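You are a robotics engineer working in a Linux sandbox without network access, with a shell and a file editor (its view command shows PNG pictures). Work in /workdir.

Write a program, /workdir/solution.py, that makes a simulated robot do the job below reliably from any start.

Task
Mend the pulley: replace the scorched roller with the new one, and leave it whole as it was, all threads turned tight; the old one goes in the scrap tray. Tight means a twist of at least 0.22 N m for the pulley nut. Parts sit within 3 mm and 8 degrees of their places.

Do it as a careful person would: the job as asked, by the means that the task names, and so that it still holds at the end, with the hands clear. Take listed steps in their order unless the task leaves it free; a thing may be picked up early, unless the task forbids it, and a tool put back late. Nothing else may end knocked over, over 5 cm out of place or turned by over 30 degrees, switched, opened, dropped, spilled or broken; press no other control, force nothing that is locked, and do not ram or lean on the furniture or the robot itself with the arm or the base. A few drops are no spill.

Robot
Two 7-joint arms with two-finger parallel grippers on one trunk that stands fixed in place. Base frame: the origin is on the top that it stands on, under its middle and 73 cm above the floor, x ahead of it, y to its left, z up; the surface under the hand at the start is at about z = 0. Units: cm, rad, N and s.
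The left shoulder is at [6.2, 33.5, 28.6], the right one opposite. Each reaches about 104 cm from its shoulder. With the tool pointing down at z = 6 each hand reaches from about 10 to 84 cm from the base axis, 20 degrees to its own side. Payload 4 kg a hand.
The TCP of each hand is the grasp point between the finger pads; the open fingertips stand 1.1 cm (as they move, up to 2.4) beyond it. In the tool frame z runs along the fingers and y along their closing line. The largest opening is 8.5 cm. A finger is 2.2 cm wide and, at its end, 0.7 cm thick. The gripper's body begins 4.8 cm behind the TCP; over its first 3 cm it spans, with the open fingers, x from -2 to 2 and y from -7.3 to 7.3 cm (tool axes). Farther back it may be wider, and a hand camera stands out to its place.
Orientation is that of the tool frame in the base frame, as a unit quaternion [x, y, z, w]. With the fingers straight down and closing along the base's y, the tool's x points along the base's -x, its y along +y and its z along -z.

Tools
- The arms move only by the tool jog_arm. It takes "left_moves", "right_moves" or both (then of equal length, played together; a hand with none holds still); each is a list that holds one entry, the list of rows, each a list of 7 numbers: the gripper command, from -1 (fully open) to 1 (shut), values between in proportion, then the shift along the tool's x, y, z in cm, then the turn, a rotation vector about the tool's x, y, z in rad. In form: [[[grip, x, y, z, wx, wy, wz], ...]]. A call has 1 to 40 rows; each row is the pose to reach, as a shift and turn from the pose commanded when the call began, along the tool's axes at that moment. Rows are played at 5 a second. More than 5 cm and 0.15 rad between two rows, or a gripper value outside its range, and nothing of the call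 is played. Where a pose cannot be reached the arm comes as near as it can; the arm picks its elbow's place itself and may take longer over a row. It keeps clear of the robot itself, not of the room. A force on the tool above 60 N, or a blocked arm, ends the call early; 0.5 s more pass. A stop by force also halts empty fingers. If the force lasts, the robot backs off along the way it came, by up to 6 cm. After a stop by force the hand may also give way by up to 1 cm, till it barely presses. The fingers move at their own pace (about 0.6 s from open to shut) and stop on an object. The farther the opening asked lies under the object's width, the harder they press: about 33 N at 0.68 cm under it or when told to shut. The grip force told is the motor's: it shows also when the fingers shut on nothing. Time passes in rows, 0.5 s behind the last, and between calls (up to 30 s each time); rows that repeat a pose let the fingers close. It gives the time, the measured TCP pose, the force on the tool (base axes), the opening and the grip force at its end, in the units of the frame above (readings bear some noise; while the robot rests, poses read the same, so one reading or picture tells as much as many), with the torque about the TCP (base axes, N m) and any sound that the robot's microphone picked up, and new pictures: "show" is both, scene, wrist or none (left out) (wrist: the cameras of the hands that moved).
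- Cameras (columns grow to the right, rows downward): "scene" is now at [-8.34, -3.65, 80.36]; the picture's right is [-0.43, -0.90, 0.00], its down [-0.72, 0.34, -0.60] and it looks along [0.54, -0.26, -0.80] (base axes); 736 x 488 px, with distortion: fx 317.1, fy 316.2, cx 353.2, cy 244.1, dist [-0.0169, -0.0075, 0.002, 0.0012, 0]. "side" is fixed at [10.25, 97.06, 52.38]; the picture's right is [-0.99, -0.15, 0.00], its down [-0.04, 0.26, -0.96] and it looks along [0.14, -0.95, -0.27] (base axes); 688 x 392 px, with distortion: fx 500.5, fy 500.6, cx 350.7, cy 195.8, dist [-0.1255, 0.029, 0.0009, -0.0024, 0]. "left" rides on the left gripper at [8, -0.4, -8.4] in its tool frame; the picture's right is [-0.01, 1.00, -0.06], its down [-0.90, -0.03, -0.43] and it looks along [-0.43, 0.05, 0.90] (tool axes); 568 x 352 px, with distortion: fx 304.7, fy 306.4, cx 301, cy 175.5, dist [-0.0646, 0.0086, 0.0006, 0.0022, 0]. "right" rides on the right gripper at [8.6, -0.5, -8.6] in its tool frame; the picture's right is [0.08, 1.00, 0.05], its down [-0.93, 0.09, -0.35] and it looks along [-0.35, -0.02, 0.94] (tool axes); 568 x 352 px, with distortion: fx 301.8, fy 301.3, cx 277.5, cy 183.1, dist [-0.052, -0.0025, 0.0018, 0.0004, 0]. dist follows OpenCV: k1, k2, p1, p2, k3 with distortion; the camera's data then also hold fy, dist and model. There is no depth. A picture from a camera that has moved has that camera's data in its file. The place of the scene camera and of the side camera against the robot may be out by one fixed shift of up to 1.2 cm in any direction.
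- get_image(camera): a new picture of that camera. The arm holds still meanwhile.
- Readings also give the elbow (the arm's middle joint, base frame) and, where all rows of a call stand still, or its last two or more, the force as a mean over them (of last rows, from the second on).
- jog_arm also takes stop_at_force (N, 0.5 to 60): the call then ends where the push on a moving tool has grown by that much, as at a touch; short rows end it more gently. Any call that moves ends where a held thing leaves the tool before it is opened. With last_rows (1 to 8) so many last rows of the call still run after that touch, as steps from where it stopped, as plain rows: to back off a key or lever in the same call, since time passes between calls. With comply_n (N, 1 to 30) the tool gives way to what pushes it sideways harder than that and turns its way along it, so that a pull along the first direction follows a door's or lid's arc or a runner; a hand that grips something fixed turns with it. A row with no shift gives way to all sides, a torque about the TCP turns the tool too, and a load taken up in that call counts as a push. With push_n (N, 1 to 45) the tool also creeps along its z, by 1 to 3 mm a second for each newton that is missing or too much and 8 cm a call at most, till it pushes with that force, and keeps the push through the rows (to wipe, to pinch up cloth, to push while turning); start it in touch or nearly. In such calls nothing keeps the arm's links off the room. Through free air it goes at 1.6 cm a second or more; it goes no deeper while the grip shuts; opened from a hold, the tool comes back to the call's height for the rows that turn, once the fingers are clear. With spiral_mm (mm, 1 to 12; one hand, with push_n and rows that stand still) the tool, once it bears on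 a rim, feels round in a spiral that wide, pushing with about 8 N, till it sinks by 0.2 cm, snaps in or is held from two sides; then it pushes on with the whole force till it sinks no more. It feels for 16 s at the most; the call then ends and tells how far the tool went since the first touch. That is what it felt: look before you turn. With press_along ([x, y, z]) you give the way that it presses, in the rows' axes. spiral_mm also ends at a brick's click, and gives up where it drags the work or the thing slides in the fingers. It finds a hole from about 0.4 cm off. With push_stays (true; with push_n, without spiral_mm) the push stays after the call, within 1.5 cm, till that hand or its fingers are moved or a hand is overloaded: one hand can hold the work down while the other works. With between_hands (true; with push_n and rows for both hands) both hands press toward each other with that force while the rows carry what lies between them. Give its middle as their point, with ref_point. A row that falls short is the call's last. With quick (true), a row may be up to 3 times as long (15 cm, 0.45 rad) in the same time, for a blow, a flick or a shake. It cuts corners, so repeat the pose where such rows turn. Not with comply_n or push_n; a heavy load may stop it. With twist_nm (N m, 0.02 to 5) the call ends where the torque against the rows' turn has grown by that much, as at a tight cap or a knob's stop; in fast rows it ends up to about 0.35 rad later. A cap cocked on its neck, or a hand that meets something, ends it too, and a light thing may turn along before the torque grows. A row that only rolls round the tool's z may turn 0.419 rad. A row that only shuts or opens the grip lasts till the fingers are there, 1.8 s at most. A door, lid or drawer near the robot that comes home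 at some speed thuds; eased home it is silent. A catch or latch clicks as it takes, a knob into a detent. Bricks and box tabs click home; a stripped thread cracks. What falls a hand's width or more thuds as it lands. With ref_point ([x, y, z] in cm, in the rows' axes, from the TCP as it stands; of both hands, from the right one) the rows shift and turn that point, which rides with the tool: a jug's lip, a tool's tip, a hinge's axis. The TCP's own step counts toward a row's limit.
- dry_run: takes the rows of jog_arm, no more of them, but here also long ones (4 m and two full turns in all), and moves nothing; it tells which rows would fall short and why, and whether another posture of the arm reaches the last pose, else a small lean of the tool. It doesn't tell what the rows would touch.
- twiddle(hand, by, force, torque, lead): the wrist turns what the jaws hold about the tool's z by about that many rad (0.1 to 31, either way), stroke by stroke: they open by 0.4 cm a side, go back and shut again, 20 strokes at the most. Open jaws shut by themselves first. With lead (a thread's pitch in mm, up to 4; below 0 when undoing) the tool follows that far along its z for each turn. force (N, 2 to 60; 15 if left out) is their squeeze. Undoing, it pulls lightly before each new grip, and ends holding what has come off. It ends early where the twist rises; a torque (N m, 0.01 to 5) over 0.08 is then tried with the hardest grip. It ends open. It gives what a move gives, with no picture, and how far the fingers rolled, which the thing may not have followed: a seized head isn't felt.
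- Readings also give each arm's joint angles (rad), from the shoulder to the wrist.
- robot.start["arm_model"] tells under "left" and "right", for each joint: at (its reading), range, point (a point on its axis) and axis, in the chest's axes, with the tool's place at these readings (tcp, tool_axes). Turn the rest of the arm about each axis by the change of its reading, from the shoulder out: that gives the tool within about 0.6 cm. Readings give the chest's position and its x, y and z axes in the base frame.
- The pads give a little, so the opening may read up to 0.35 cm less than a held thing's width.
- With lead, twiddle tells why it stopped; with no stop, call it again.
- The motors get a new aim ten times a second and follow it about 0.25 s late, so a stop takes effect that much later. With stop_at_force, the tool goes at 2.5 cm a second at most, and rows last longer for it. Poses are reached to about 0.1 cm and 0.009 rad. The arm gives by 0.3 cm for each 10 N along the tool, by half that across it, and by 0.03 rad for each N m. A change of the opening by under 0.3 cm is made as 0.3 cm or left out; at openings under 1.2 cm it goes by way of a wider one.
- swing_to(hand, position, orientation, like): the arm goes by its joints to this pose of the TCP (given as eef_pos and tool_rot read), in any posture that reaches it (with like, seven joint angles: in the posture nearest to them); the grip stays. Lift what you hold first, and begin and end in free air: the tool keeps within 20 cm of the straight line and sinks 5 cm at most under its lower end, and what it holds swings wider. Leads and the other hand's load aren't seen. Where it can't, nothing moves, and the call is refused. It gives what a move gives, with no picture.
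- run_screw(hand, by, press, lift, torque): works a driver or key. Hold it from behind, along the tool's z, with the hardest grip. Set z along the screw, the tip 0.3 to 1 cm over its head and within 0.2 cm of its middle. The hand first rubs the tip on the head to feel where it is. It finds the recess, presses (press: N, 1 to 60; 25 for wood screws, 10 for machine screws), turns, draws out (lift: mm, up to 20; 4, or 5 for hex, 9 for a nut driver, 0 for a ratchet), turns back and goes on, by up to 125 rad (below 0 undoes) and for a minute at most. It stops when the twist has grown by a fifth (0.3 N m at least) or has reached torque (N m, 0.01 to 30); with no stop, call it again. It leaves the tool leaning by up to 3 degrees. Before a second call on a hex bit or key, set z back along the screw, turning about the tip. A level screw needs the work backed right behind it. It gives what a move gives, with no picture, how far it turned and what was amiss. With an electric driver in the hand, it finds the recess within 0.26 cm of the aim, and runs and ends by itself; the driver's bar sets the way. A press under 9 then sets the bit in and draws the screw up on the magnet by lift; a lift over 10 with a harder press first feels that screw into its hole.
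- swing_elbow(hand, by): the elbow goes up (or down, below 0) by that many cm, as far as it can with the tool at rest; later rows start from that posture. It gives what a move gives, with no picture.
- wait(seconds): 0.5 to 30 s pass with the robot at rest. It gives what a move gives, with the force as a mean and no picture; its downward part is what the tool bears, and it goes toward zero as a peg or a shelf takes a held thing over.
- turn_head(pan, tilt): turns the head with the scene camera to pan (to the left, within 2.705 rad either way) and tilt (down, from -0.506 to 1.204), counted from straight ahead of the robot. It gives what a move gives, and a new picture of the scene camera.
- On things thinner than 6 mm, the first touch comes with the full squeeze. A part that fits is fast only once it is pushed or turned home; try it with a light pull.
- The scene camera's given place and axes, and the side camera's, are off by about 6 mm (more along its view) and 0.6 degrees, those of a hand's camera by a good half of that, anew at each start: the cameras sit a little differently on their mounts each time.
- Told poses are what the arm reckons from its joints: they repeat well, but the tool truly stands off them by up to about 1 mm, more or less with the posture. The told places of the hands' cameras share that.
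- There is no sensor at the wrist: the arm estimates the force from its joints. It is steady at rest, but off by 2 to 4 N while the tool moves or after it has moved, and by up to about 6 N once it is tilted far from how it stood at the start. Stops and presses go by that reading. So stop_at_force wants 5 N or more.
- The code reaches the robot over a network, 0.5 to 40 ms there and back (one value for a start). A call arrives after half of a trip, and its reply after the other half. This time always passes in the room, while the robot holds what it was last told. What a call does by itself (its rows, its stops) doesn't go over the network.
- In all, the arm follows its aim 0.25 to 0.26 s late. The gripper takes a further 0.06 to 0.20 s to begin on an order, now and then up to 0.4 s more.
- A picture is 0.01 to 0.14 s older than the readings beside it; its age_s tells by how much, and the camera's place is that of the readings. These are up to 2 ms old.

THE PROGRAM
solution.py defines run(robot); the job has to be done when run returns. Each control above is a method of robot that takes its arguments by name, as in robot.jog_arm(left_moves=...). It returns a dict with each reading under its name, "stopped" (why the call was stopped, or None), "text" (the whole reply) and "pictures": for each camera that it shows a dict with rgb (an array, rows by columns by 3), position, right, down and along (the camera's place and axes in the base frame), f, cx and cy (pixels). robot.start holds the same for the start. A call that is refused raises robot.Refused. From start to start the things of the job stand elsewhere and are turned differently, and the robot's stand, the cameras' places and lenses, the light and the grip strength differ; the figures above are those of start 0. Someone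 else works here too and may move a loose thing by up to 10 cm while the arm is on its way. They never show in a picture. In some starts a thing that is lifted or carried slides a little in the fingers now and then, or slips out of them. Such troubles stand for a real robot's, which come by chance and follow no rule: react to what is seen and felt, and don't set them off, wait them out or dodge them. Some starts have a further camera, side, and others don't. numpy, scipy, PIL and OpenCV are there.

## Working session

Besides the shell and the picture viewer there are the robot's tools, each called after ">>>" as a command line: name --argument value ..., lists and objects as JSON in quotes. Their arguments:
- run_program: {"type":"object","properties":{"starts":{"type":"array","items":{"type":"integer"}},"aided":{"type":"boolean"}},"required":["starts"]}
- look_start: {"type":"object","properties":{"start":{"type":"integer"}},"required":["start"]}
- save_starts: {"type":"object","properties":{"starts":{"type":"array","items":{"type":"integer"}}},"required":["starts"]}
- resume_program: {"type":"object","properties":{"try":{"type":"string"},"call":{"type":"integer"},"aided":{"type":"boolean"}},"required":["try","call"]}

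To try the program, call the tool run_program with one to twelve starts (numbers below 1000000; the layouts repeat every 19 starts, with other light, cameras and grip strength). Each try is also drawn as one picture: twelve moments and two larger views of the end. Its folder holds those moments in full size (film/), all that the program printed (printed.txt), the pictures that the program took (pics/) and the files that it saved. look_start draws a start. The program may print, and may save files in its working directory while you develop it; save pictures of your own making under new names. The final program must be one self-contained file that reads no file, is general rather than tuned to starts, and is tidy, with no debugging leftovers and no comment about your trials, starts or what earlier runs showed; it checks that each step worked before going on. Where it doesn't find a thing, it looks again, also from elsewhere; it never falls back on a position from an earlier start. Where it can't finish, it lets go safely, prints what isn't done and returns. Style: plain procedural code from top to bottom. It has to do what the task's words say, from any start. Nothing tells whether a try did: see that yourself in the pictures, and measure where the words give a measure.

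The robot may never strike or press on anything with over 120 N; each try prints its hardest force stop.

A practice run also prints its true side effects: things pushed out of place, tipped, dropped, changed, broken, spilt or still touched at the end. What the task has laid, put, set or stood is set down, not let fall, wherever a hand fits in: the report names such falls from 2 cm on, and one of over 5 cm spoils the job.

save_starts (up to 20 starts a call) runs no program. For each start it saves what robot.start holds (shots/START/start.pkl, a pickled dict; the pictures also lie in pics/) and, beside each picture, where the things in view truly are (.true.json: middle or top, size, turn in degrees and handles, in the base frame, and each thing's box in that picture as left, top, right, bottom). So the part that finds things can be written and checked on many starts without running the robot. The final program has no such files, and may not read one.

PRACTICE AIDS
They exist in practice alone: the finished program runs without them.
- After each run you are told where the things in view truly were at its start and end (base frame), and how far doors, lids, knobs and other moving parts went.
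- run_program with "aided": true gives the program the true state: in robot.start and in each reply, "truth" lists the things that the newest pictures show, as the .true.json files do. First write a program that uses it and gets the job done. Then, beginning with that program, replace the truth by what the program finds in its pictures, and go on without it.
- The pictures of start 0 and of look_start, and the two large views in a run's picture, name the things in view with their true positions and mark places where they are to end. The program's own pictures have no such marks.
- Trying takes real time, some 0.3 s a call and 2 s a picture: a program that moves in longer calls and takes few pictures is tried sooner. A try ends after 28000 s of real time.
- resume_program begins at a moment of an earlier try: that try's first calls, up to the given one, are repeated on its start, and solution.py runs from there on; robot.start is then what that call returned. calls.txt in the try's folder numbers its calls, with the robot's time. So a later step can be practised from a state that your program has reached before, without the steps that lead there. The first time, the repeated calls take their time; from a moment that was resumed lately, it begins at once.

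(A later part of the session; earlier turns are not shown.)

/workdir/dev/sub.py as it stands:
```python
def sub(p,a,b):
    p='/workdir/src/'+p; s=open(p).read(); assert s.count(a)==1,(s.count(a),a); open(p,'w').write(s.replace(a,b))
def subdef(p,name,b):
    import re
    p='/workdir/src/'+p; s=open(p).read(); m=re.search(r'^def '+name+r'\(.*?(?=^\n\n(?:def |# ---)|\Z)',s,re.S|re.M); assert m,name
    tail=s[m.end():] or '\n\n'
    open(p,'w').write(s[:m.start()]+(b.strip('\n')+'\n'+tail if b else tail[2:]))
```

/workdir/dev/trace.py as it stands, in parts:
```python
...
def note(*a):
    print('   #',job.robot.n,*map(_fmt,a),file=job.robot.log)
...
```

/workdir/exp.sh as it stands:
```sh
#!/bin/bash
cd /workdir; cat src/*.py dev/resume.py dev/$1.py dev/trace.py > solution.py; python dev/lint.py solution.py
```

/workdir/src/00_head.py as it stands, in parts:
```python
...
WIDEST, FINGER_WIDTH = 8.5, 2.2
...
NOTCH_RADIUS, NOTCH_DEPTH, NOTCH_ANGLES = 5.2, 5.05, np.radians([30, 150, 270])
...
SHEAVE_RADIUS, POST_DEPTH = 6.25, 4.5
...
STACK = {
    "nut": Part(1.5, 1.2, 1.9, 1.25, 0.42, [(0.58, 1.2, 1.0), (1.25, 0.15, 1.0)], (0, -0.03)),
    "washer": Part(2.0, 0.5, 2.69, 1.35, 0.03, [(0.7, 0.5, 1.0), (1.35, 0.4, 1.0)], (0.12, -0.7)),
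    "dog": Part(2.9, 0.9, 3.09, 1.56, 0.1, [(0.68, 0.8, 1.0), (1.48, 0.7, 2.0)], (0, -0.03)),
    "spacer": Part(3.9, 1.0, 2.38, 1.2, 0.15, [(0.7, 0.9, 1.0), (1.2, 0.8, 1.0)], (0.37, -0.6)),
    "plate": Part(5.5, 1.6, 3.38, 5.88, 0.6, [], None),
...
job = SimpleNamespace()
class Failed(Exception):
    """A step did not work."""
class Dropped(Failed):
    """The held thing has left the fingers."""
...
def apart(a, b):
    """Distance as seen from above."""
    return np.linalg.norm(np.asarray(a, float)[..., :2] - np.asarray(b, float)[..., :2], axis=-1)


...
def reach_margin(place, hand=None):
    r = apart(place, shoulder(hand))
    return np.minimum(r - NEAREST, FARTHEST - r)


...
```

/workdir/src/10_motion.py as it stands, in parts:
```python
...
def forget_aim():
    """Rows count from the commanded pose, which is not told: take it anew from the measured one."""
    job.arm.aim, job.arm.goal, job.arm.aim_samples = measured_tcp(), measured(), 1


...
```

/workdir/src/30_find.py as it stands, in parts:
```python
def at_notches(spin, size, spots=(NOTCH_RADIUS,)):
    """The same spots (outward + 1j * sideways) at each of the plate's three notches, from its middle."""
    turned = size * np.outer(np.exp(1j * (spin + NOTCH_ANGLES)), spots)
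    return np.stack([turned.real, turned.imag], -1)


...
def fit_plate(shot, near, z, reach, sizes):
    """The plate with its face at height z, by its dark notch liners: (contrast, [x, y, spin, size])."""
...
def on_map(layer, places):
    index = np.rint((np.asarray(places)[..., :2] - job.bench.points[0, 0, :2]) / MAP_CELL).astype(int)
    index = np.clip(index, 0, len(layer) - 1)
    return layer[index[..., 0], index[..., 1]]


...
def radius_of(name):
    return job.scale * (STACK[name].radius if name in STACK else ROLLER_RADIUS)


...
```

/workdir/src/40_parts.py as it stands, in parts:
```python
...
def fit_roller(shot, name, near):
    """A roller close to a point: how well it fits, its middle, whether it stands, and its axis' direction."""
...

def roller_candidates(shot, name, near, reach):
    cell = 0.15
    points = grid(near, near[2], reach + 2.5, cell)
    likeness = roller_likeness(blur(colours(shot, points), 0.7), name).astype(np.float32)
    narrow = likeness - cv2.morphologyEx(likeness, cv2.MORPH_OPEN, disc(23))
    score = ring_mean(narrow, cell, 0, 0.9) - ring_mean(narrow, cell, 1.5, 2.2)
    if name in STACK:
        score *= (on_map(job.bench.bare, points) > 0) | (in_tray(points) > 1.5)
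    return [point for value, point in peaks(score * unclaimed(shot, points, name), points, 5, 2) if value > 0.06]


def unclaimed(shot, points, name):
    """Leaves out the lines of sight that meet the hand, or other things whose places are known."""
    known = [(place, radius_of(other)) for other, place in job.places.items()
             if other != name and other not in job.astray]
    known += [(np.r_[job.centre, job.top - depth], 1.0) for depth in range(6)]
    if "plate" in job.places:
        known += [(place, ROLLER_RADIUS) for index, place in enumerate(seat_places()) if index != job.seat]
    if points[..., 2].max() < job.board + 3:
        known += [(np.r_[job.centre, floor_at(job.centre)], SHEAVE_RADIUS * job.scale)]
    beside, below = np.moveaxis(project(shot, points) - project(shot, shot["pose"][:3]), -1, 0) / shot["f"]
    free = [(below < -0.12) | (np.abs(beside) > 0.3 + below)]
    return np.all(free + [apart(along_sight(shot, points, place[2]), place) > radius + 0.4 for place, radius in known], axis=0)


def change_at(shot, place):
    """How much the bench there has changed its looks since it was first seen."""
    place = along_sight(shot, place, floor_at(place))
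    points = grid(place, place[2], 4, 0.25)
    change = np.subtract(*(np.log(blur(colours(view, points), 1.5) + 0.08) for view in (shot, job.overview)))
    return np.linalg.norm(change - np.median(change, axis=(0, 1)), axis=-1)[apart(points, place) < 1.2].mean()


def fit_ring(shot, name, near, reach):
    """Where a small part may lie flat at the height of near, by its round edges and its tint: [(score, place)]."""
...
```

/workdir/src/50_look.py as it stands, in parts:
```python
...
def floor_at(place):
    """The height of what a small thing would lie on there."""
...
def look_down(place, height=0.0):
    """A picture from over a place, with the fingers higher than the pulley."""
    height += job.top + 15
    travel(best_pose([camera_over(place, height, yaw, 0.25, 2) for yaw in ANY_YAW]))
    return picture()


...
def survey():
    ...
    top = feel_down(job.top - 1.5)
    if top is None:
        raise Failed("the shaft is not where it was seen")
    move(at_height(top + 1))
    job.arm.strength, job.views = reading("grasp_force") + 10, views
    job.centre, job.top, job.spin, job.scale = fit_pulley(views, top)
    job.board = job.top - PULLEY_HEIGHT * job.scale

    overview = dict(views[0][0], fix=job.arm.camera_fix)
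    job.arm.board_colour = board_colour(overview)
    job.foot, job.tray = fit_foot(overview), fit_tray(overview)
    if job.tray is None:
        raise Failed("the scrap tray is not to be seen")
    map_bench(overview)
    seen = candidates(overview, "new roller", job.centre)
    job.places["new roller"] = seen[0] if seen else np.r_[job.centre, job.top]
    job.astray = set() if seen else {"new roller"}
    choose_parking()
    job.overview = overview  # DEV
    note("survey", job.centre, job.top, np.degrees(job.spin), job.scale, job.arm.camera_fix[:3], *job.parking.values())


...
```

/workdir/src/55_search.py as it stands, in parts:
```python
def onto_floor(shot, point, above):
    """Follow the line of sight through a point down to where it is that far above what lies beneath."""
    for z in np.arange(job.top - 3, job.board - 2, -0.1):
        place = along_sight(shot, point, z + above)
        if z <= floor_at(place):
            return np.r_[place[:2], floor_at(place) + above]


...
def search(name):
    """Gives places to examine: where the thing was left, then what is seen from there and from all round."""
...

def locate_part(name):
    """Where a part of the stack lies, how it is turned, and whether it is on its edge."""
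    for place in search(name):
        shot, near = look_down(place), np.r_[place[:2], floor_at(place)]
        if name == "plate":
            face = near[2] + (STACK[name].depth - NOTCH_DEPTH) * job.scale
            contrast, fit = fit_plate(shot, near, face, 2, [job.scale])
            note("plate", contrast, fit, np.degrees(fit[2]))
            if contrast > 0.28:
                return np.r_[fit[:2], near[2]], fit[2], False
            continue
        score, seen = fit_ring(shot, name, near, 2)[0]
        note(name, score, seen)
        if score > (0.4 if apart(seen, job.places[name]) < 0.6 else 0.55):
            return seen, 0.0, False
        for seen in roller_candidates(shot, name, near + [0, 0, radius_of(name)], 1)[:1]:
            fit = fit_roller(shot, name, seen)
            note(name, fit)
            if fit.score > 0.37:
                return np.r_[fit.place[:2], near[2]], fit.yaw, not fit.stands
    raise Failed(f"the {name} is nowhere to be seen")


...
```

View /workdir/v/a.png

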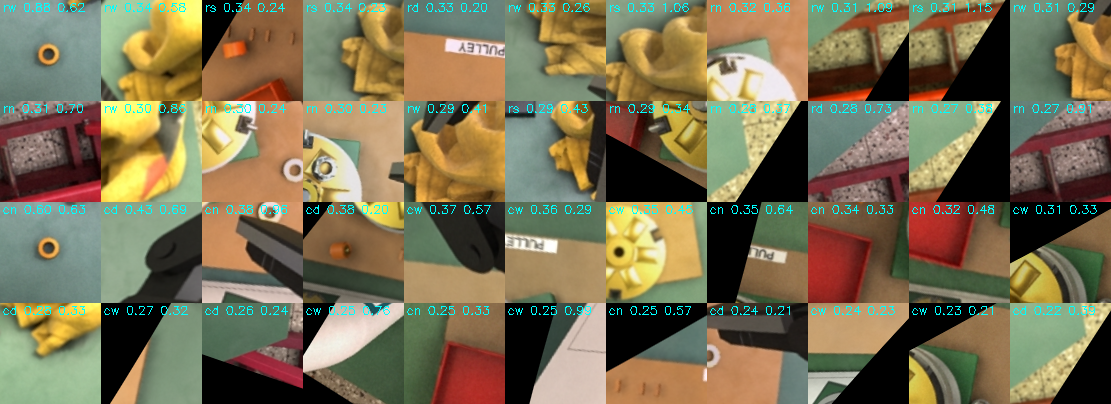

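```bash
cd /workdir && cat > /tmp/ed.py <<'E'
exec(open('dev/sub.py').read())
sub('40_parts.py','(np.abs(beside) > 0.3 + below)]','(np.abs(beside) > 0.4 + 1.3 * below)]')
sub('40_parts.py','''    if "plate" in job.places:
        known +=''','''    known += [(np.r_[job.centre + post[0], job.top - POST_DEPTH * job.scale], 0.6) for post in at_notches(job.spin, job.scale)]
    if "plate" in job.places:
        known +=''')
subdef('55_search.py','candidates','''
def sightings(shot, name, near, reach):
    """What may be a small thing at the level of near, the best first: (score, place, turn, whether on its edge)."""
    found = [(score, place, 0.0, False) for score, place in (fit_ring(shot, name, near, reach) if name in STACK else [])]
    for place in roller_candidates(shot, name, near + [0, 0, radius_of(name)], reach):
        fit = fit_roller(shot, name, place)
        found.append((min(fit.score, 0.55), fit.place, fit.yaw, not fit.stands))
    if name in STACK:
        found = [entry for entry in found if entry[0] > (0.33 if change_at(shot, entry[1]) > 0.17 else 0.55)]
    return sorted(found, key=lambda entry: -entry[0])


def candidates(shot, name, spot):
    """Places in a picture where a loose thing may be, the likeliest first."""
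    if name == "plate":
        contrast, fit = fit_plate(shot, spot, job.board, 25, job.scale * np.array([0.96, 1.0, 1.04]))
        return [np.r_[fit[:2], floor_at(fit)]] * (contrast > 0.2)
    found, places = [], []
    for near, reach in ((np.r_[spot[:2], job.board], 24), (np.r_[job.centre, floor_at(job.centre)], 6)):
        found += [(score, onto_floor(shot, place, place[2] - near[2])) for score, place, _, _ in
                  sightings(shot, name, near, reach) if score > 0.2 and abs(floor_at(place) - near[2]) < 3]
    for _, place in sorted(found, key=lambda entry: -entry[0]):
        if on_map(job.bench.clear, place) > 0 and reach_margin(place) > -11 and all(apart(place, p) > 2 for p in places):
            places.append(place)
    return places[:3]
''')
sub('55_search.py','found.append((min(fit.score, 0.55), ','found.append((min(fit.score, 0.5 + fit.score / 20), ')
subdef('55_search.py','locate_part','''
def locate_part(name):
    """Where a part of the stack lies, how it is turned, and whether it is on its edge."""
    for place in search(name):
        shot, near = look_down(place), np.r_[place[:2], floor_at(place)]
        if name == "plate":
            face = near[2] + (STACK[name].depth - NOTCH_DEPTH) * job.scale
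            contrast, fit = fit_plate(shot, near, face, 2, [job.scale])
            note("plate", contrast, fit, np.degrees(fit[2]))
            if contrast > 0.28:
                return np.r_[fit[:2], near[2]], fit[2], False
            continue
        score, seen = fit_ring(shot, name, near, 2)[0]
        note(name, score, seen)
        if score > 0.4 and apart(seen, job.places[name]) < 0.6:
            return seen, 0.0, False
        for score, seen, turn, on_edge in sightings(shot, name, near, 2):
            note(name, score, seen, turn, on_edge)
            if score > 0.35 and apart(seen, near) < 3:
                return np.r_[seen[:2], floor_at(seen)], turn, on_edge
    raise Failed(f"the {name} is nowhere to be seen")
''')
sub('50_look.py','    overview = dict(views[0][0], fix=job.arm.camera_fix)\n','    overview = job.overview = dict(views[0][0], fix=job.arm.camera_fix)\n')
sub('50_look.py','    job.overview = overview  # DEV\n','')
E
python /tmp/ed.py; cat > dev/h2.py <<'E'

# practice harness: open the fingers in mid-air now and then, within the whole job
BUDGET={'nut':1,'washer':1,'dog':1,'spacer':1,'old roller':1,'new roller':1,'plate':0}
_jog=jog; _R=[]
def jog(rows,**o):
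    if not _R: _R.append(np.random.default_rng(int(abs(job.robot.start['left_eef_pos'][0])*100)))
    name=job.arm.held; far=np.linalg.norm(np.array(rows)[-1,:2])>4
    if not(name and far and not o and BUDGET[name]>0 and _R[0].random()<(0.4 if name in STACK else 0.8)): return _jog(rows,**o)
    BUDGET[name]-=1; j=int(_R[0].integers(1,len(rows))); rows=(list(rows)+[rows[-1]]*2)[:j+3][:40]
    g=[1-2*job.arm.width/WIDEST]*j+[1-2*(job.arm.held_width+1.5)/WIDEST]*3
    job.now=job.robot.jog_arm(**{job.arm.name+'_moves':[[np.r_[x,r].tolist() for x,r in zip(g,rows)]]})
    job.arm.width=job.arm.held_width+1.5; job.arm.held=None; forget_aim()
    job.places[name]=job.arm.goal[:3].copy(); job.astray.add(name); note('DROP',name)
    raise Dropped(name[0])
def print(*a):
    import builtins
    if not a[0].startswith('Trouble'): builtins.print(*a)
E
cat > dev/drops.py <<'E'
# one line per practice drop: true states and troubles that followed
import sys,glob,re
T={'nut':'pulley nut','washer':'thrust washer','dog':'starter dog','spacer':'bronze spacer','plate':'ramp plate','old':'scorched roller','new':'roller'}
for d in sorted(glob.glob('/workdir/runs/%s*'%sys.argv[1])):
    name=None; tilts={}
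    for l in open(d+'/trace.txt'):
        w=l.split()
        if 'DROP' in l or 'slipped' in l:
            name=w[3] if 'DROP' in l else l.split(' slipped')[0].split('the ')[-1].split()[0]; n=0; print('\n%s/%s %s%s:'%(d.split('start')[1],w[1],name,'*'*('slipped' in l)),end=' '); at=w[1]
        elif 'TRUE ' in l:
            m=re.search(r'TRUE (.*) \[(.*)\] (\S+) (\S+)',l); tilts[m[1]]=float(m[4])
            if name and m[1]==T[name] and n<1: n+=1; print('(%s t%s)'%(m[2].replace(',',''),m[4]),end=' ')
        elif 'TROUBLE' in l and (not name or w[1]!=at): print('!'+w[1]+'['+' '.join(w[-3:])+']',end=' ')
    print('\n%s END'%d.split('start')[1],{k[-6:]:v for k,v in tilts.items() if v>5 and 'roller' not in k},end='')
print()
E
./exp.sh h2
```

```text
unused: ['_N', 'restore']
```

>>> run_program --starts '[1,2,3,8,9,10]' --aided true

```text
start 1: the program crashed; ended at 6 s after 2 calls; force stops 0; side effects: none; picture: runs/036_start1/film.png
truly, at the start (base frame, cm): roller middle [33.3, -1.9, 1.2], turned 102.0 degrees; roller middle [30.3, 17.8, 5.2], turned -139.0 degrees; ramp plate middle [32.8, 20.0, 7.1], turned -79.0 degrees; starter dog middle [32.9, 20.0, 9.2], turned -79.0 degrees; bronze spacer middle [32.9, 20.0, 8.3], turned -79.0 degrees; thrust washer middle [32.9, 20.0, 9.8], turned -79.0 degrees; pulley nut middle [32.9, 20.0, 10.6], turned 135.0 degrees; scorched roller middle [33.5, 16.8, 5.2], turned -79.0 degrees; scrap tray top [42.0, -0.3, 0.6], turned 12.0 degrees; scrap tray middle [42.0, -0.3, 1.4], turned 12.0 degrees; yellow t-shirt middle [24.8, 67.9, 2.6], its own corners (two of the hem, then the upper outer ends) [[16.8, 66.8, -0.7], [23.9, 70.0, -0.8], [28.3, 58.6, -0.8], [17.5, 73.9, -0.6]], the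 middle of its top edge [34.9, 64.5, -0.7], 17% lying open; sliding sheave middle [32.9, 20.0, 5.8], turned -79.0 degrees; pulley leaflet middle [57.6, 24.2, 11.5], turned -80.0 degrees; pulley board middle [32.9, 20.0, -0.2], turned -79.0 degrees
truly, at the end (base frame, cm): roller middle [33.3, -1.9, 1.2], turned 102.0 degrees; roller middle [30.3, 17.8, 5.2], turned -139.0 degrees; ramp plate middle [32.8, 20.0, 7.1], turned -79.0 degrees; starter dog middle [32.9, 20.0, 9.2], turned -79.0 degrees; bronze spacer middle [32.9, 20.0, 8.3], turned -79.0 degrees; thrust washer middle [32.9, 20.0, 9.8], turned -79.0 degrees; pulley nut middle [32.9, 20.0, 10.6], turned 135.0 degrees; scorched roller middle [33.5, 16.8, 5.2], turned -79.0 degrees; scrap tray top [42.0, -0.3, 0.6], turned 12.0 degrees; yellow t-shirt middle [24.8, 67.9, 2.6], its own corners (two of the hem, then the upper outer ends) [[16.8, 66.8, -0.7], [23.9, 70.0, -0.8], [28.3, 58.6, -0.8], [17.5, 73.9, -0.6]], the middle of its top edge [34.9, 64.5, -0.7], 17% lying open; pulley leaflet middle [57.6, 24.2, 11.5], turned -80.0 degrees; sliding sheave middle [32.9, 20.0, 5.8], turned -79.0 degrees
l last):
  File "<frozen runpy>", line 203, in _run_module_as_main
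  File "<frozen runpy>", line 88, in _run_code
  File "solution.py", line 1614, in run
    try: _run(_Spy(robot))
         ~~~~^^^^^^^^^^^^^
  File "solution.py", line 1521, in run
    attempt("find the pulley", survey)
    ~~~~~~~^^^^^^^^^^^^^^^^^^^^^^^^^^^
  File "solution.py", line 1508, in attempt
    return step(*what)
  File "solution.py", line 851, in survey
    views = [find_pulley()]
             ~~~~~~~~~~~^^
  File "solution.py", line 833, in find_pulley
    rest_arm()
    ~~~~~~~~^^
  File "solution.py", line 305, in rest_arm
    go_aloft(np.r_[shoulder() + 36 * unit(way), ALOFT + 8, way + np.clip(wrist_angle(pose, pose[3]), 0.5, 5.8), 0.0])
    ~~~~~~~~^^^^^^^^^^^^^^^^^^^^^^^^^^^^^^^^^^^^^^^^^^^^^^^^^^^^^^^^^^^^^^^^^^^^^^^^^^^^^^^^^^^^^^^^^^^^^^^^^^^^^^^^^
  File "solution.py", line 297, in go_aloft
    move(pose)
    ~~~~^^^^^^
  File "solution.py", line 220, in move
    if jog(rows_for(part), **({"stop_at_force": touch} if touch else {})):
       ~~~^^^^^^^^^^^^^^^^^^^^^^^^^^^^^^^^^^^^^^^^^^^^^^^^^^^^^^^^^^^^^^^
  File "solution.py", line 1555, in jog
    if not(name and far and not o and BUDGET[name]>0 and _R[0].random()<(0.4 if name in STACK else 0.8)): return _jog(rows,**o)
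                                                                                                                 ~~~~^^^^^^^^^^
  File "solution.py", line 195, in jog
    job.now = job.robot.jog_arm(**{f"{arm.name}_moves": [rows]}, **options)
              ~~~~~~~~~~~~~~~~~^^^^^^^^^^^^^^^^^^^^^^^^^^^^^^^^^^^^^^^^^^^^
  File "solution.py", line 1601, in g
    print(s.n,r['time'],h[0],who.replace('jog<',''),'[%.2f %.2f %.2f] %.1f'%(*m[:3],np.degrees(m[3])),'F',*r[h+'_wrist_force'],'T',r[h+'_ft_torque'][2],'w',r[h+'_opening'],round(r[h+'_grasp_force']),'q%.1f %.1f %.1f e%.0f'%(*r[h+'_joint angles'][2::2],r[h+'_elbow'][2]),(r['stopped'] or '').split('): ')[-1][:50],' / '.join(ex)[:200],file=s.log)
    ~~~~~^^^^^^^^^^^^^^^^^^^^^^^^^^^^^^^^^^^^^^^^^^^^^^^^^^^^^^^^^^^^^^^^^^^^^^^^^^^^^^^^^^^^^^^^^^^^^^^^^^^^^^^^^^^^^^^^^^^^^^^^^^^^^^^^^^^^^^^^^^^^^^^^^^^^^^^^^^^^^^^^^^^^^^^^^^^^^^^^^^^^^^^^^^^^^^^^^^^^^^^^^^^^^^^^^^^^^^^^^^^^^^^^^^^^^^^^^^^^^^^^^^^^^^^^^^^^^^^^^^^^^^^^^^^^^^^^^^^^^^^^^^^^^^^^^^^^^^^^^^^^^^^^^^^^^^^^^^^^^^^^^^^^^^^^^^^^^^^^
TypeError: print() got an unexpected keyword argument 'file'

start 2: the program crashed; ended at 6 s after 2 calls; force stops 0; side effects: none; picture: runs/036_start2/film.png
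truly, at the start (base frame, cm): roller middle [26.5, -0.3, 5.8], turned -75.0 degrees; roller middle [37.1, 6.8, 1.7], turned -31.0 degrees; roller middle [23.3, 0.7, 5.8], turned -135.0 degrees; ramp plate middle [25.6, 3.1, 7.7], turned -75.0 degrees; starter dog middle [25.6, 3.1, 9.8], turned -75.0 degrees; bronze spacer middle [25.6, 3.1, 8.9], turned -75.0 degrees; thrust washer middle [25.6, 3.1, 10.5], turned -75.0 degrees; pulley nut middle [25.6, 3.1, 11.3], turned -75.0 degrees; scrap tray top [34.3, -9.7, 1.1], turned 102.0 degrees; pulley leaflet middle [50.6, 3.5, 12.2], turned -79.0 degrees; scrap tray middle [34.3, -9.7, 1.9], turned 102.0 degrees; sliding sheave middle [25.6, 3.1, 6.4], turned -75.0 degrees; pulley board middle [24.5, 4.0, 0.3], turned -81.0 degrees
truly, at the end (base frame, cm): roller middle [26.5, -0.3, 5.8], turned -75.0 degrees; roller middle [37.1, 6.8, 1.7], turned -31.0 degrees; roller middle [23.3, 0.7, 5.8], turned -135.0 degrees; ramp plate middle [25.6, 3.1, 7.7], turned -75.0 degrees; starter dog middle [25.6, 3.1, 9.8], turned -75.0 degrees; bronze spacer middle [25.6, 3.1, 8.9], turned -75.0 degrees; thrust washer middle [25.6, 3.1, 10.5], turned -75.0 degrees; pulley nut middle [25.6, 3.1, 11.3], turned -75.0 degrees; scrap tray top [34.3, -9.7, 1.1], turned 102.0 degrees; pulley leaflet middle [50.6, 3.5, 12.2], turned -79.0 degrees; sliding sheave middle [25.6, 3.1, 6.4], turned -75.0 degrees; pulley board middle [24.5, 4.0, 0.3], turned -81.0 degrees; scrap tray middle [34.3, -9.7, 1.9], turned 102.0 degrees
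l last):
  File "<frozen runpy>", line 203, in _run_module_as_main
  File "<frozen runpy>", line 88, in _run_code
  File "solution.py", line 1614, in run
    try: _run(_Spy(robot))
         ~~~~^^^^^^^^^^^^^
  File "solution.py", line 1521, in run
    attempt("find the pulley", survey)
    ~~~~~~~^^^^^^^^^^^^^^^^^^^^^^^^^^^
  File "solution.py", line 1508, in attempt
    return step(*what)
  File "solution.py", line 851, in survey
    views = [find_pulley()]
             ~~~~~~~~~~~^^
  File "solution.py", line 833, in find_pulley
    rest_arm()
    ~~~~~~~~^^
  File "solution.py", line 305, in rest_arm
    go_aloft(np.r_[shoulder() + 36 * unit(way), ALOFT + 8, way + np.clip(wrist_angle(pose, pose[3]), 0.5, 5.8), 0.0])
    ~~~~~~~~^^^^^^^^^^^^^^^^^^^^^^^^^^^^^^^^^^^^^^^^^^^^^^^^^^^^^^^^^^^^^^^^^^^^^^^^^^^^^^^^^^^^^^^^^^^^^^^^^^^^^^^^^
  File "solution.py", line 297, in go_aloft
    move(pose)
    ~~~~^^^^^^
  File "solution.py", line 220, in move
    if jog(rows_for(part), **({"stop_at_force": touch} if touch else {})):
       ~~~^^^^^^^^^^^^^^^^^^^^^^^^^^^^^^^^^^^^^^^^^^^^^^^^^^^^^^^^^^^^^^^
  File "solution.py", line 1555, in jog
    if not(name and far and not o and BUDGET[name]>0 and _R[0].random()<(0.4 if name in STACK else 0.8)): return _jog(rows,**o)
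                                                                                                                 ~~~~^^^^^^^^^^
  File "solution.py", line 195, in jog
    job.now = job.robot.jog_arm(**{f"{arm.name}_moves": [rows]}, **options)
              ~~~~~~~~~~~~~~~~~^^^^^^^^^^^^^^^^^^^^^^^^^^^^^^^^^^^^^^^^^^^^
  File "solution.py", line 1601, in g
    print(s.n,r['time'],h[0],who.replace('jog<',''),'[%.2f %.2f %.2f] %.1f'%(*m[:3],np.degrees(m[3])),'F',*r[h+'_wrist_force'],'T',r[h+'_ft_torque'][2],'w',r[h+'_opening'],round(r[h+'_grasp_force']),'q%.1f %.1f %.1f e%.0f'%(*r[h+'_joint angles'][2::2],r[h+'_elbow'][2]),(r['stopped'] or '').split('): ')[-1][:50],' / '.join(ex)[:200],file=s.log)
    ~~~~~^^^^^^^^^^^^^^^^^^^^^^^^^^^^^^^^^^^^^^^^^^^^^^^^^^^^^^^^^^^^^^^^^^^^^^^^^^^^^^^^^^^^^^^^^^^^^^^^^^^^^^^^^^^^^^^^^^^^^^^^^^^^^^^^^^^^^^^^^^^^^^^^^^^^^^^^^^^^^^^^^^^^^^^^^^^^^^^^^^^^^^^^^^^^^^^^^^^^^^^^^^^^^^^^^^^^^^^^^^^^^^^^^^^^^^^^^^^^^^^^^^^^^^^^^^^^^^^^^^^^^^^^^^^^^^^^^^^^^^^^^^^^^^^^^^^^^^^^^^^^^^^^^^^^^^^^^^^^^^^^^^^^^^^^^^^^^^^^
TypeError: print() got an unexpected keyword argument 'file'

start 3: the program crashed; ended at 2 s after 1 calls; force stops 0; side effects: none; picture: runs/036_start3/film.png
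truly, at the start (base frame, cm): roller middle [37.3, -2.2, 6.5], turned -93.0 degrees; roller middle [33.2, -15.9, 1.8], turned 111.0 degrees; roller middle [33.9, -0.3, 6.5], turned -153.0 degrees; ramp plate middle [37.4, 1.6, 8.7], turned -93.0 degrees; starter dog middle [37.5, 1.6, 11.1], turned -93.0 degrees; bronze spacer middle [37.5, 1.6, 10.1], turned -93.0 degrees; thrust washer middle [37.5, 1.6, 11.8], turned -93.0 degrees; pulley nut middle [37.4, 1.6, 12.8], turned -166.0 degrees; scrap tray top [42.0, -13.4, 1.1], turned 2.0 degrees; scrap tray middle [42.0, -13.4, 1.8], turned 2.0 degrees; sliding sheave middle [37.4, 1.6, 7.2], turned -93.0 degrees; pulley board middle [37.4, 1.6, 0.2], turned -93.0 degrees; pulley leaflet middle [63.6, 2.2, 11.9], turned -91.0 degrees
truly, at the end (base frame, cm): roller middle [37.3, -2.2, 6.5], turned -93.0 degrees; roller middle [33.2, -15.9, 1.8], turned 111.0 degrees; roller middle [33.9, -0.3, 6.5], turned -153.0 degrees; ramp plate middle [37.4, 1.6, 8.7], turned -93.0 degrees; starter dog middle [37.5, 1.6, 11.1], turned -93.0 degrees; bronze spacer middle [37.5, 1.6, 10.1], turned -93.0 degrees; thrust washer middle [37.5, 1.6, 11.8], turned -93.0 degrees; pulley nut middle [37.4, 1.6, 12.8], turned -166.0 degrees; scrap tray top [42.0, -13.4, 1.1], turned 2.0 degrees; scrap tray middle [42.0, -13.4, 1.8], turned 2.0 degrees; sliding sheave middle [37.4, 1.6, 7.2], turned -93.0 degrees; pulley board middle [37.4, 1.6, 0.2], turned -93.0 degrees; pulley leaflet middle [63.6, 2.2, 11.9], turned -91.0 degrees
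("solution.py")["run"](Robot())
  File "solution.py", line 1614, in run
    try: _run(_Spy(robot))
         ~~~~^^^^^^^^^^^^^
  File "solution.py", line 1521, in run
    attempt("find the pulley", survey)
    ~~~~~~~^^^^^^^^^^^^^^^^^^^^^^^^^^^
  File "solution.py", line 1508, in attempt
    return step(*what)
  File "solution.py", line 851, in survey
    views = [find_pulley()]
             ~~~~~~~~~~~^^
  File "solution.py", line 833, in find_pulley
    rest_arm()
    ~~~~~~~~^^
  File "solution.py", line 305, in rest_arm
    go_aloft(np.r_[shoulder() + 36 * unit(way), ALOFT + 8, way + np.clip(wrist_angle(pose, pose[3]), 0.5, 5.8), 0.0])
    ~~~~~~~~^^^^^^^^^^^^^^^^^^^^^^^^^^^^^^^^^^^^^^^^^^^^^^^^^^^^^^^^^^^^^^^^^^^^^^^^^^^^^^^^^^^^^^^^^^^^^^^^^^^^^^^^^
  File "solution.py", line 295, in go_aloft
    move(at_height(max(job.arm.goal[2], 20)), np.r_[within_reach(job.arm.goal, 0, 18), ALOFT, job.arm.goal[3]])
    ~~~~^^^^^^^^^^^^^^^^^^^^^^^^^^^^^^^^^^^^^^^^^^^^^^^^^^^^^^^^^^^^^^^^^^^^^^^^^^^^^^^^^^^^^^^^^^^^^^^^^^^^^^^
  File "solution.py", line 220, in move
    if jog(rows_for(part), **({"stop_at_force": touch} if touch else {})):
       ~~~^^^^^^^^^^^^^^^^^^^^^^^^^^^^^^^^^^^^^^^^^^^^^^^^^^^^^^^^^^^^^^^
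  File "solution.py", line 1555, in jog
    if not(name and far and not o and BUDGET[name]>0 and _R[0].random()<(0.4 if name in STACK else 0.8)): return _jog(rows,**o)
                                                                                                                 ~~~~^^^^^^^^^^
  File "solution.py", line 195, in jog
    job.now = job.robot.jog_arm(**{f"{arm.name}_moves": [rows]}, **options)
              ~~~~~~~~~~~~~~~~~^^^^^^^^^^^^^^^^^^^^^^^^^^^^^^^^^^^^^^^^^^^^
  File "solution.py", line 1601, in g
    print(s.n,r['time'],h[0],who.replace('jog<',''),'[%.2f %.2f %.2f] %.1f'%(*m[:3],np.degrees(m[3])),'F',*r[h+'_wrist_force'],'T',r[h+'_ft_torque'][2],'w',r[h+'_opening'],round(r[h+'_grasp_force']),'q%.1f %.1f %.1f e%.0f'%(*r[h+'_joint angles'][2::2],r[h+'_elbow'][2]),(r['stopped'] or '').split('): ')[-1][:50],' / '.join(ex)[:200],file=s.log)
    ~~~~~^^^^^^^^^^^^^^^^^^^^^^^^^^^^^^^^^^^^^^^^^^^^^^^^^^^^^^^^^^^^^^^^^^^^^^^^^^^^^^^^^^^^^^^^^^^^^^^^^^^^^^^^^^^^^^^^^^^^^^^^^^^^^^^^^^^^^^^^^^^^^^^^^^^^^^^^^^^^^^^^^^^^^^^^^^^^^^^^^^^^^^^^^^^^^^^^^^^^^^^^^^^^^^^^^^^^^^^^^^^^^^^^^^^^^^^^^^^^^^^^^^^^^^^^^^^^^^^^^^^^^^^^^^^^^^^^^^^^^^^^^^^^^^^^^^^^^^^^^^^^^^^^^^^^^^^^^^^^^^^^^^^^^^^^^^^^^^^^
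TypeError: print() got an unexpected keyword argument 'file'

start 8: the program crashed; ended at 2 s after 1 calls; force stops 0; side effects: none; picture: runs/036_start8/film.png
truly, at the start (base frame, cm): roller middle [21.3, -4.9, 6.2], turned -107.0 degrees; roller middle [15.6, -12.7, 1.6], turned -86.0 degrees; ramp plate middle [22.3, -1.2, 8.3], turned -107.0 degrees; starter dog middle [22.4, -1.2, 10.6], turned -107.0 degrees; bronze spacer middle [22.4, -1.3, 9.6], turned -107.0 degrees; thrust washer middle [22.4, -1.2, 11.3], turned -107.0 degrees; pulley nut middle [22.4, -1.3, 12.4], turned -115.0 degrees; scrap tray top [25.2, -20.7, 0.9], turned 49.0 degrees; degreaser spray middle [36.6, -42.9, 12.8], turned 61.0 degrees; pulley leaflet middle [47.3, -1.8, 12.2], turned -95.0 degrees; scrap tray middle [25.2, -20.7, 1.7], turned 49.0 degrees; sliding sheave middle [22.4, -1.3, 6.9], turned -107.0 degrees; fork oil bottle middle [46.5, 37.5, 10.2], turned 97.0 degrees
truly, at the end (base frame, cm): roller middle [21.3, -4.9, 6.2], turned -107.0 degrees; roller middle [15.5, -12.7, 1.6], turned -86.0 degrees; ramp plate middle [22.3, -1.2, 8.3], turned -107.0 degrees; starter dog middle [22.4, -1.2, 10.6], turned -107.0 degrees; bronze spacer middle [22.4, -1.3, 9.6], turned -107.0 degrees; thrust washer middle [22.4, -1.2, 11.3], turned -107.0 degrees; pulley nut middle [22.4, -1.3, 12.4], turned -115.0 degrees; scrap tray top [25.2, -20.7, 0.9], turned 49.0 degrees; pulley leaflet middle [47.3, -1.8, 12.2], turned -95.0 degrees; degreaser spray middle [36.6, -42.9, 12.8], turned 61.0 degrees; scrap tray middle [25.2, -20.7, 1.7], turned 49.0 degrees; sliding sheave middle [22.4, -1.3, 6.9], turned -107.0 degrees; fork oil bottle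 middle [46.5, 37.5, 10.2], turned 97.0 degrees
("solution.py")["run"](Robot())
  File "solution.py", line 1614, in run
    try: _run(_Spy(robot))
         ~~~~^^^^^^^^^^^^^
  File "solution.py", line 1521, in run
    attempt("find the pulley", survey)
    ~~~~~~~^^^^^^^^^^^^^^^^^^^^^^^^^^^
  File "solution.py", line 1508, in attempt
    return step(*what)
  File "solution.py", line 851, in survey
    views = [find_pulley()]
             ~~~~~~~~~~~^^
  File "solution.py", line 833, in find_pulley
    rest_arm()
    ~~~~~~~~^^
  File "solution.py", line 305, in rest_arm
    go_aloft(np.r_[shoulder() + 36 * unit(way), ALOFT + 8, way + np.clip(wrist_angle(pose, pose[3]), 0.5, 5.8), 0.0])
    ~~~~~~~~^^^^^^^^^^^^^^^^^^^^^^^^^^^^^^^^^^^^^^^^^^^^^^^^^^^^^^^^^^^^^^^^^^^^^^^^^^^^^^^^^^^^^^^^^^^^^^^^^^^^^^^^^
  File "solution.py", line 295, in go_aloft
    move(at_height(max(job.arm.goal[2], 20)), np.r_[within_reach(job.arm.goal, 0, 18), ALOFT, job.arm.goal[3]])
    ~~~~^^^^^^^^^^^^^^^^^^^^^^^^^^^^^^^^^^^^^^^^^^^^^^^^^^^^^^^^^^^^^^^^^^^^^^^^^^^^^^^^^^^^^^^^^^^^^^^^^^^^^^^
  File "solution.py", line 220, in move
    if jog(rows_for(part), **({"stop_at_force": touch} if touch else {})):
       ~~~^^^^^^^^^^^^^^^^^^^^^^^^^^^^^^^^^^^^^^^^^^^^^^^^^^^^^^^^^^^^^^^
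  File "solution.py", line 1555, in jog
    if not(name and far and not o and BUDGET[name]>0 and _R[0].random()<(0.4 if name in STACK else 0.8)): return _jog(rows,**o)
                                                                                                                 ~~~~^^^^^^^^^^
  File "solution.py", line 195, in jog
    job.now = job.robot.jog_arm(**{f"{arm.name}_moves": [rows]}, **options)
              ~~~~~~~~~~~~~~~~~^^^^^^^^^^^^^^^^^^^^^^^^^^^^^^^^^^^^^^^^^^^^
  File "solution.py", line 1601, in g
    print(s.n,r['time'],h[0],who.replace('jog<',''),'[%.2f %.2f %.2f] %.1f'%(*m[:3],np.degrees(m[3])),'F',*r[h+'_wrist_force'],'T',r[h+'_ft_torque'][2],'w',r[h+'_opening'],round(r[h+'_grasp_force']),'q%.1f %.1f %.1f e%.0f'%(*r[h+'_joint angles'][2::2],r[h+'_elbow'][2]),(r['stopped'] or '').split('): ')[-1][:50],' / '.join(ex)[:200],file=s.log)
    ~~~~~^^^^^^^^^^^^^^^^^^^^^^^^^^^^^^^^^^^^^^^^^^^^^^^^^^^^^^^^^^^^^^^^^^^^^^^^^^^^^^^^^^^^^^^^^^^^^^^^^^^^^^^^^^^^^^^^^^^^^^^^^^^^^^^^^^^^^^^^^^^^^^^^^^^^^^^^^^^^^^^^^^^^^^^^^^^^^^^^^^^^^^^^^^^^^^^^^^^^^^^^^^^^^^^^^^^^^^^^^^^^^^^^^^^^^^^^^^^^^^^^^^^^^^^^^^^^^^^^^^^^^^^^^^^^^^^^^^^^^^^^^^^^^^^^^^^^^^^^^^^^^^^^^^^^^^^^^^^^^^^^^^^^^^^^^^^^^^^^
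TypeError: print() got an unexpected keyword argument 'file'

start 9: the program crashed; ended at 2 s after 1 calls; force stops 0; side effects: none; picture: runs/036_start9/film.png
truly, at the start (base frame, cm): roller middle [30.8, -9.0, 2.1], turned -32.0 degrees; roller middle [36.2, 7.4, 6.3], turned 76.0 degrees; roller middle [32.8, 6.5, 6.3], turned 136.0 degrees; ramp plate middle [35.3, 4.1, 8.3], turned -104.0 degrees; starter dog middle [35.3, 4.1, 10.5], turned -104.0 degrees; bronze spacer middle [35.3, 4.1, 9.5], turned -104.0 degrees; thrust washer middle [35.3, 4.1, 11.2], turned -104.0 degrees; pulley nut middle [35.3, 4.1, 12.1], turned -136.0 degrees; scrap tray top [38.9, -15.0, 1.5], turned 67.0 degrees; scrap tray middle [38.9, -15.0, 2.2], turned 67.0 degrees; sliding sheave middle [35.3, 4.1, 7.0], turned -104.0 degrees; pulley leaflet middle [60.0, -3.5, 12.3], turned -98.0 degrees; degreaser spray middle [30.5, -40.0, 13.4], turned 13.0 degrees; pulley board middle [34.7, 2.5, 0.6], turned -100.0 degrees; yellow t-shirt middle [44.7, 50.0, 3.4], its own corners (two of the hem, then the upper outer ends) [[36.9, 51.9, 0.1], [44.7, 52.3, 0.0], [44.6, 40.0, 0.0], [40.1, 58.3, 0.2]], the middle of its top edge [52.8, 43.2, 0.1], 17% lying open
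truly, at the end (base frame, cm): roller middle [30.7, -9.0, 2.1], turned -32.0 degrees; roller middle [36.1, 7.4, 6.3], turned 76.0 degrees; roller middle [32.8, 6.5, 6.3], turned 136.0 degrees; ramp plate middle [35.3, 4.1, 8.3], turned -104.0 degrees; starter dog middle [35.3, 4.1, 10.5], turned -104.0 degrees; bronze spacer middle [35.3, 4.1, 9.5], turned -104.0 degrees; thrust washer middle [35.3, 4.1, 11.2], turned -104.0 degrees; pulley nut middle [35.3, 4.1, 12.1], turned -136.0 degrees; scrap tray top [38.9, -15.0, 1.5], turned 67.0 degrees; sliding sheave middle [35.3, 4.1, 7.0], turned -104.0 degrees; scrap tray middle [38.9, -15.0, 2.2], turned 67.0 degrees; pulley leaflet middle [60.0, -3.5, 12.3], turned -98.0 degrees; pulley board middle [34.7, 2.5, 0.6], turned -100.0 degrees; degreaser spray middle [30.5, -40.0, 13.4], turned 13.0 degrees; yellow t-shirt middle [44.7, 50.0, 3.4], its own corners (two of the hem, then the upper outer ends) [[36.9, 51.9, 0.1], [44.7, 52.3, 0.0], [44.6, 40.0, 0.0], [40.1, 58.3, 0.2]], the middle of its top edge [52.8, 43.2, 0.1], 17% lying open
("solution.py")["run"](Robot())
  File "solution.py", line 1614, in run
    try: _run(_Spy(robot))
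         ~~~~^^^^^^^^^^^^^
  File "solution.py", line 1521, in run
    attempt("find the pulley", survey)
    ~~~~~~~^^^^^^^^^^^^^^^^^^^^^^^^^^^
  File "solution.py", line 1508, in attempt
    return step(*what)
  File "solution.py", line 851, in survey
    views = [find_pulley()]
             ~~~~~~~~~~~^^
  File "solution.py", line 833, in find_pulley
    rest_arm()
    ~~~~~~~~^^
  File "solution.py", line 305, in rest_arm
    go_aloft(np.r_[shoulder() + 36 * unit(way), ALOFT + 8, way + np.clip(wrist_angle(pose, pose[3]), 0.5, 5.8), 0.0])
    ~~~~~~~~^^^^^^^^^^^^^^^^^^^^^^^^^^^^^^^^^^^^^^^^^^^^^^^^^^^^^^^^^^^^^^^^^^^^^^^^^^^^^^^^^^^^^^^^^^^^^^^^^^^^^^^^^
  File "solution.py", line 295, in go_aloft
    move(at_height(max(job.arm.goal[2], 20)), np.r_[within_reach(job.arm.goal, 0, 18), ALOFT, job.arm.goal[3]])
    ~~~~^^^^^^^^^^^^^^^^^^^^^^^^^^^^^^^^^^^^^^^^^^^^^^^^^^^^^^^^^^^^^^^^^^^^^^^^^^^^^^^^^^^^^^^^^^^^^^^^^^^^^^^
  File "solution.py", line 220, in move
    if jog(rows_for(part), **({"stop_at_force": touch} if touch else {})):
       ~~~^^^^^^^^^^^^^^^^^^^^^^^^^^^^^^^^^^^^^^^^^^^^^^^^^^^^^^^^^^^^^^^
  File "solution.py", line 1555, in jog
    if not(name and far and not o and BUDGET[name]>0 and _R[0].random()<(0.4 if name in STACK else 0.8)): return _jog(rows,**o)
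                                                                                                                 ~~~~^^^^^^^^^^
  File "solution.py", line 195, in jog
    job.now = job.robot.jog_arm(**{f"{arm.name}_moves": [rows]}, **options)
              ~~~~~~~~~~~~~~~~~^^^^^^^^^^^^^^^^^^^^^^^^^^^^^^^^^^^^^^^^^^^^
  File "solution.py", line 1601, in g
    print(s.n,r['time'],h[0],who.replace('jog<',''),'[%.2f %.2f %.2f] %.1f'%(*m[:3],np.degrees(m[3])),'F',*r[h+'_wrist_force'],'T',r[h+'_ft_torque'][2],'w',r[h+'_opening'],round(r[h+'_grasp_force']),'q%.1f %.1f %.1f e%.0f'%(*r[h+'_joint angles'][2::2],r[h+'_elbow'][2]),(r['stopped'] or '').split('): ')[-1][:50],' / '.join(ex)[:200],file=s.log)
    ~~~~~^^^^^^^^^^^^^^^^^^^^^^^^^^^^^^^^^^^^^^^^^^^^^^^^^^^^^^^^^^^^^^^^^^^^^^^^^^^^^^^^^^^^^^^^^^^^^^^^^^^^^^^^^^^^^^^^^^^^^^^^^^^^^^^^^^^^^^^^^^^^^^^^^^^^^^^^^^^^^^^^^^^^^^^^^^^^^^^^^^^^^^^^^^^^^^^^^^^^^^^^^^^^^^^^^^^^^^^^^^^^^^^^^^^^^^^^^^^^^^^^^^^^^^^^^^^^^^^^^^^^^^^^^^^^^^^^^^^^^^^^^^^^^^^^^^^^^^^^^^^^^^^^^^^^^^^^^^^^^^^^^^^^^^^^^^^^^^^^
TypeError: print() got an unexpected keyword argument 'file'

start 10: the program crashed; ended at 4 s after 1 calls; force stops 0; side effects: none; picture: runs/036_start10/film.png
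truly, at the start (base frame, cm): roller middle [29.1, -3.5, 6.7], turned -86.0 degrees; roller middle [27.1, -14.4, 1.9], turned 21.0 degrees; roller middle [25.6, -1.8, 6.7], turned -146.0 degrees; ramp plate middle [28.8, 0.4, 8.8], turned -86.0 degrees; starter dog middle [28.8, 0.4, 11.3], turned -86.0 degrees; bronze spacer middle [28.8, 0.4, 10.2], turned -86.0 degrees; thrust washer middle [28.8, 0.4, 12.0], turned -86.0 degrees; pulley nut middle [28.8, 0.4, 13.1], turned 104.0 degrees; scrap tray top [36.7, -18.6, 1.2], turned -88.0 degrees; pulley leaflet middle [52.9, 5.3, 12.4], turned -81.0 degrees; workshop manual middle [45.8, 41.4, 12.2], turned -155.0 degrees; sliding sheave middle [28.8, 0.4, 7.4], turned -86.0 degrees; scrap tray middle [36.7, -18.6, 2.0], turned -88.0 degrees; pulley board middle [27.4, 1.3, 0.4], turned -81.0 degrees
truly, at the end (base frame, cm): roller middle [29.1, -3.5, 6.7], turned -86.0 degrees; roller middle [27.2, -14.4, 1.9], turned 21.0 degrees; roller middle [25.6, -1.8, 6.7], turned -146.0 degrees; ramp plate middle [28.8, 0.4, 8.8], turned -86.0 degrees; starter dog middle [28.8, 0.4, 11.3], turned -86.0 degrees; bronze spacer middle [28.8, 0.4, 10.2], turned -86.0 degrees; thrust washer middle [28.8, 0.4, 12.0], turned -86.0 degrees; pulley nut middle [28.8, 0.4, 13.1], turned 104.0 degrees; scrap tray top [36.7, -18.6, 1.2], turned -88.0 degrees; pulley leaflet middle [52.9, 5.3, 12.4], turned -81.0 degrees; workshop manual middle [45.8, 41.4, 12.2], turned -155.0 degrees; sliding sheave middle [28.8, 0.4, 7.4], turned -86.0 degrees; pulley board middle [27.4, 1.3, 0.4], turned -81.0 degrees; scrap tray middle [36.7, -18.6, 2.0], turned -88.0 degrees
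Traceback (most recent call last):
  File "solution.py", line 1614, in run
    try: _run(_Spy(robot))
         ~~~~^^^^^^^^^^^^^
  File "solution.py", line 1521, in run
    attempt("find the pulley", survey)
    ~~~~~~~^^^^^^^^^^^^^^^^^^^^^^^^^^^
  File "solution.py", line 1508, in attempt
    return step(*what)
  File "solution.py", line 851, in survey
    views = [find_pulley()]
             ~~~~~~~~~~~^^
  File "solution.py", line 833, in find_pulley
    rest_arm()
    ~~~~~~~~^^
  File "solution.py", line 305, in rest_arm
    go_aloft(np.r_[shoulder() + 36 * unit(way), ALOFT + 8, way + np.clip(wrist_angle(pose, pose[3]), 0.5, 5.8), 0.0])
    ~~~~~~~~^^^^^^^^^^^^^^^^^^^^^^^^^^^^^^^^^^^^^^^^^^^^^^^^^^^^^^^^^^^^^^^^^^^^^^^^^^^^^^^^^^^^^^^^^^^^^^^^^^^^^^^^^
  File "solution.py", line 299, in go_aloft
    swing(pose)
    ~~~~~^^^^^^
  File "solution.py", line 274, in swing
    job.now = job.robot.swing_to(hand=job.arm.name, position=(pose[:3] - TIP * axes[:, 2]).tolist(),
              ~~~~~~~~~~~~~~~~~~^^^^^^^^^^^^^^^^^^^^^^^^^^^^^^^^^^^^^^^^^^^^^^^^^^^^^^^^^^^^^^^^^^^^
  File "solution.py", line 1601, in g
    print(s.n,r['time'],h[0],who.replace('jog<',''),'[%.2f %.2f %.2f] %.1f'%(*m[:3],np.degrees(m[3])),'F',*r[h+'_wrist_force'],'T',r[h+'_ft_torque'][2],'w',r[h+'_opening'],round(r[h+'_grasp_force']),'q%.1f %.1f %.1f e%.0f'%(*r[h+'_joint angles'][2::2],r[h+'_elbow'][2]),(r['stopped'] or '').split('): ')[-1][:50],' / '.join(ex)[:200],file=s.log)
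    ~~~~~^^^^^^^^^^^^^^^^^^^^^^^^^^^^^^^^^^^^^^^^^^^^^^^^^^^^^^^^^^^^^^^^^^^^^^^^^^^^^^^^^^^^^^^^^^^^^^^^^^^^^^^^^^^^^^^^^^^^^^^^^^^^^^^^^^^^^^^^^^^^^^^^^^^^^^^^^^^^^^^^^^^^^^^^^^^^^^^^^^^^^^^^^^^^^^^^^^^^^^^^^^^^^^^^^^^^^^^^^^^^^^^^^^^^^^^^^^^^^^^^^^^^^^^^^^^^^^^^^^^^^^^^^^^^^^^^^^^^^^^^^^^^^^^^^^^^^^^^^^^^^^^^^^^^^^^^^^^^^^^^^^^^^^^^^^^^^^^^
TypeError: print() got an unexpected keyword argument 'file'
```

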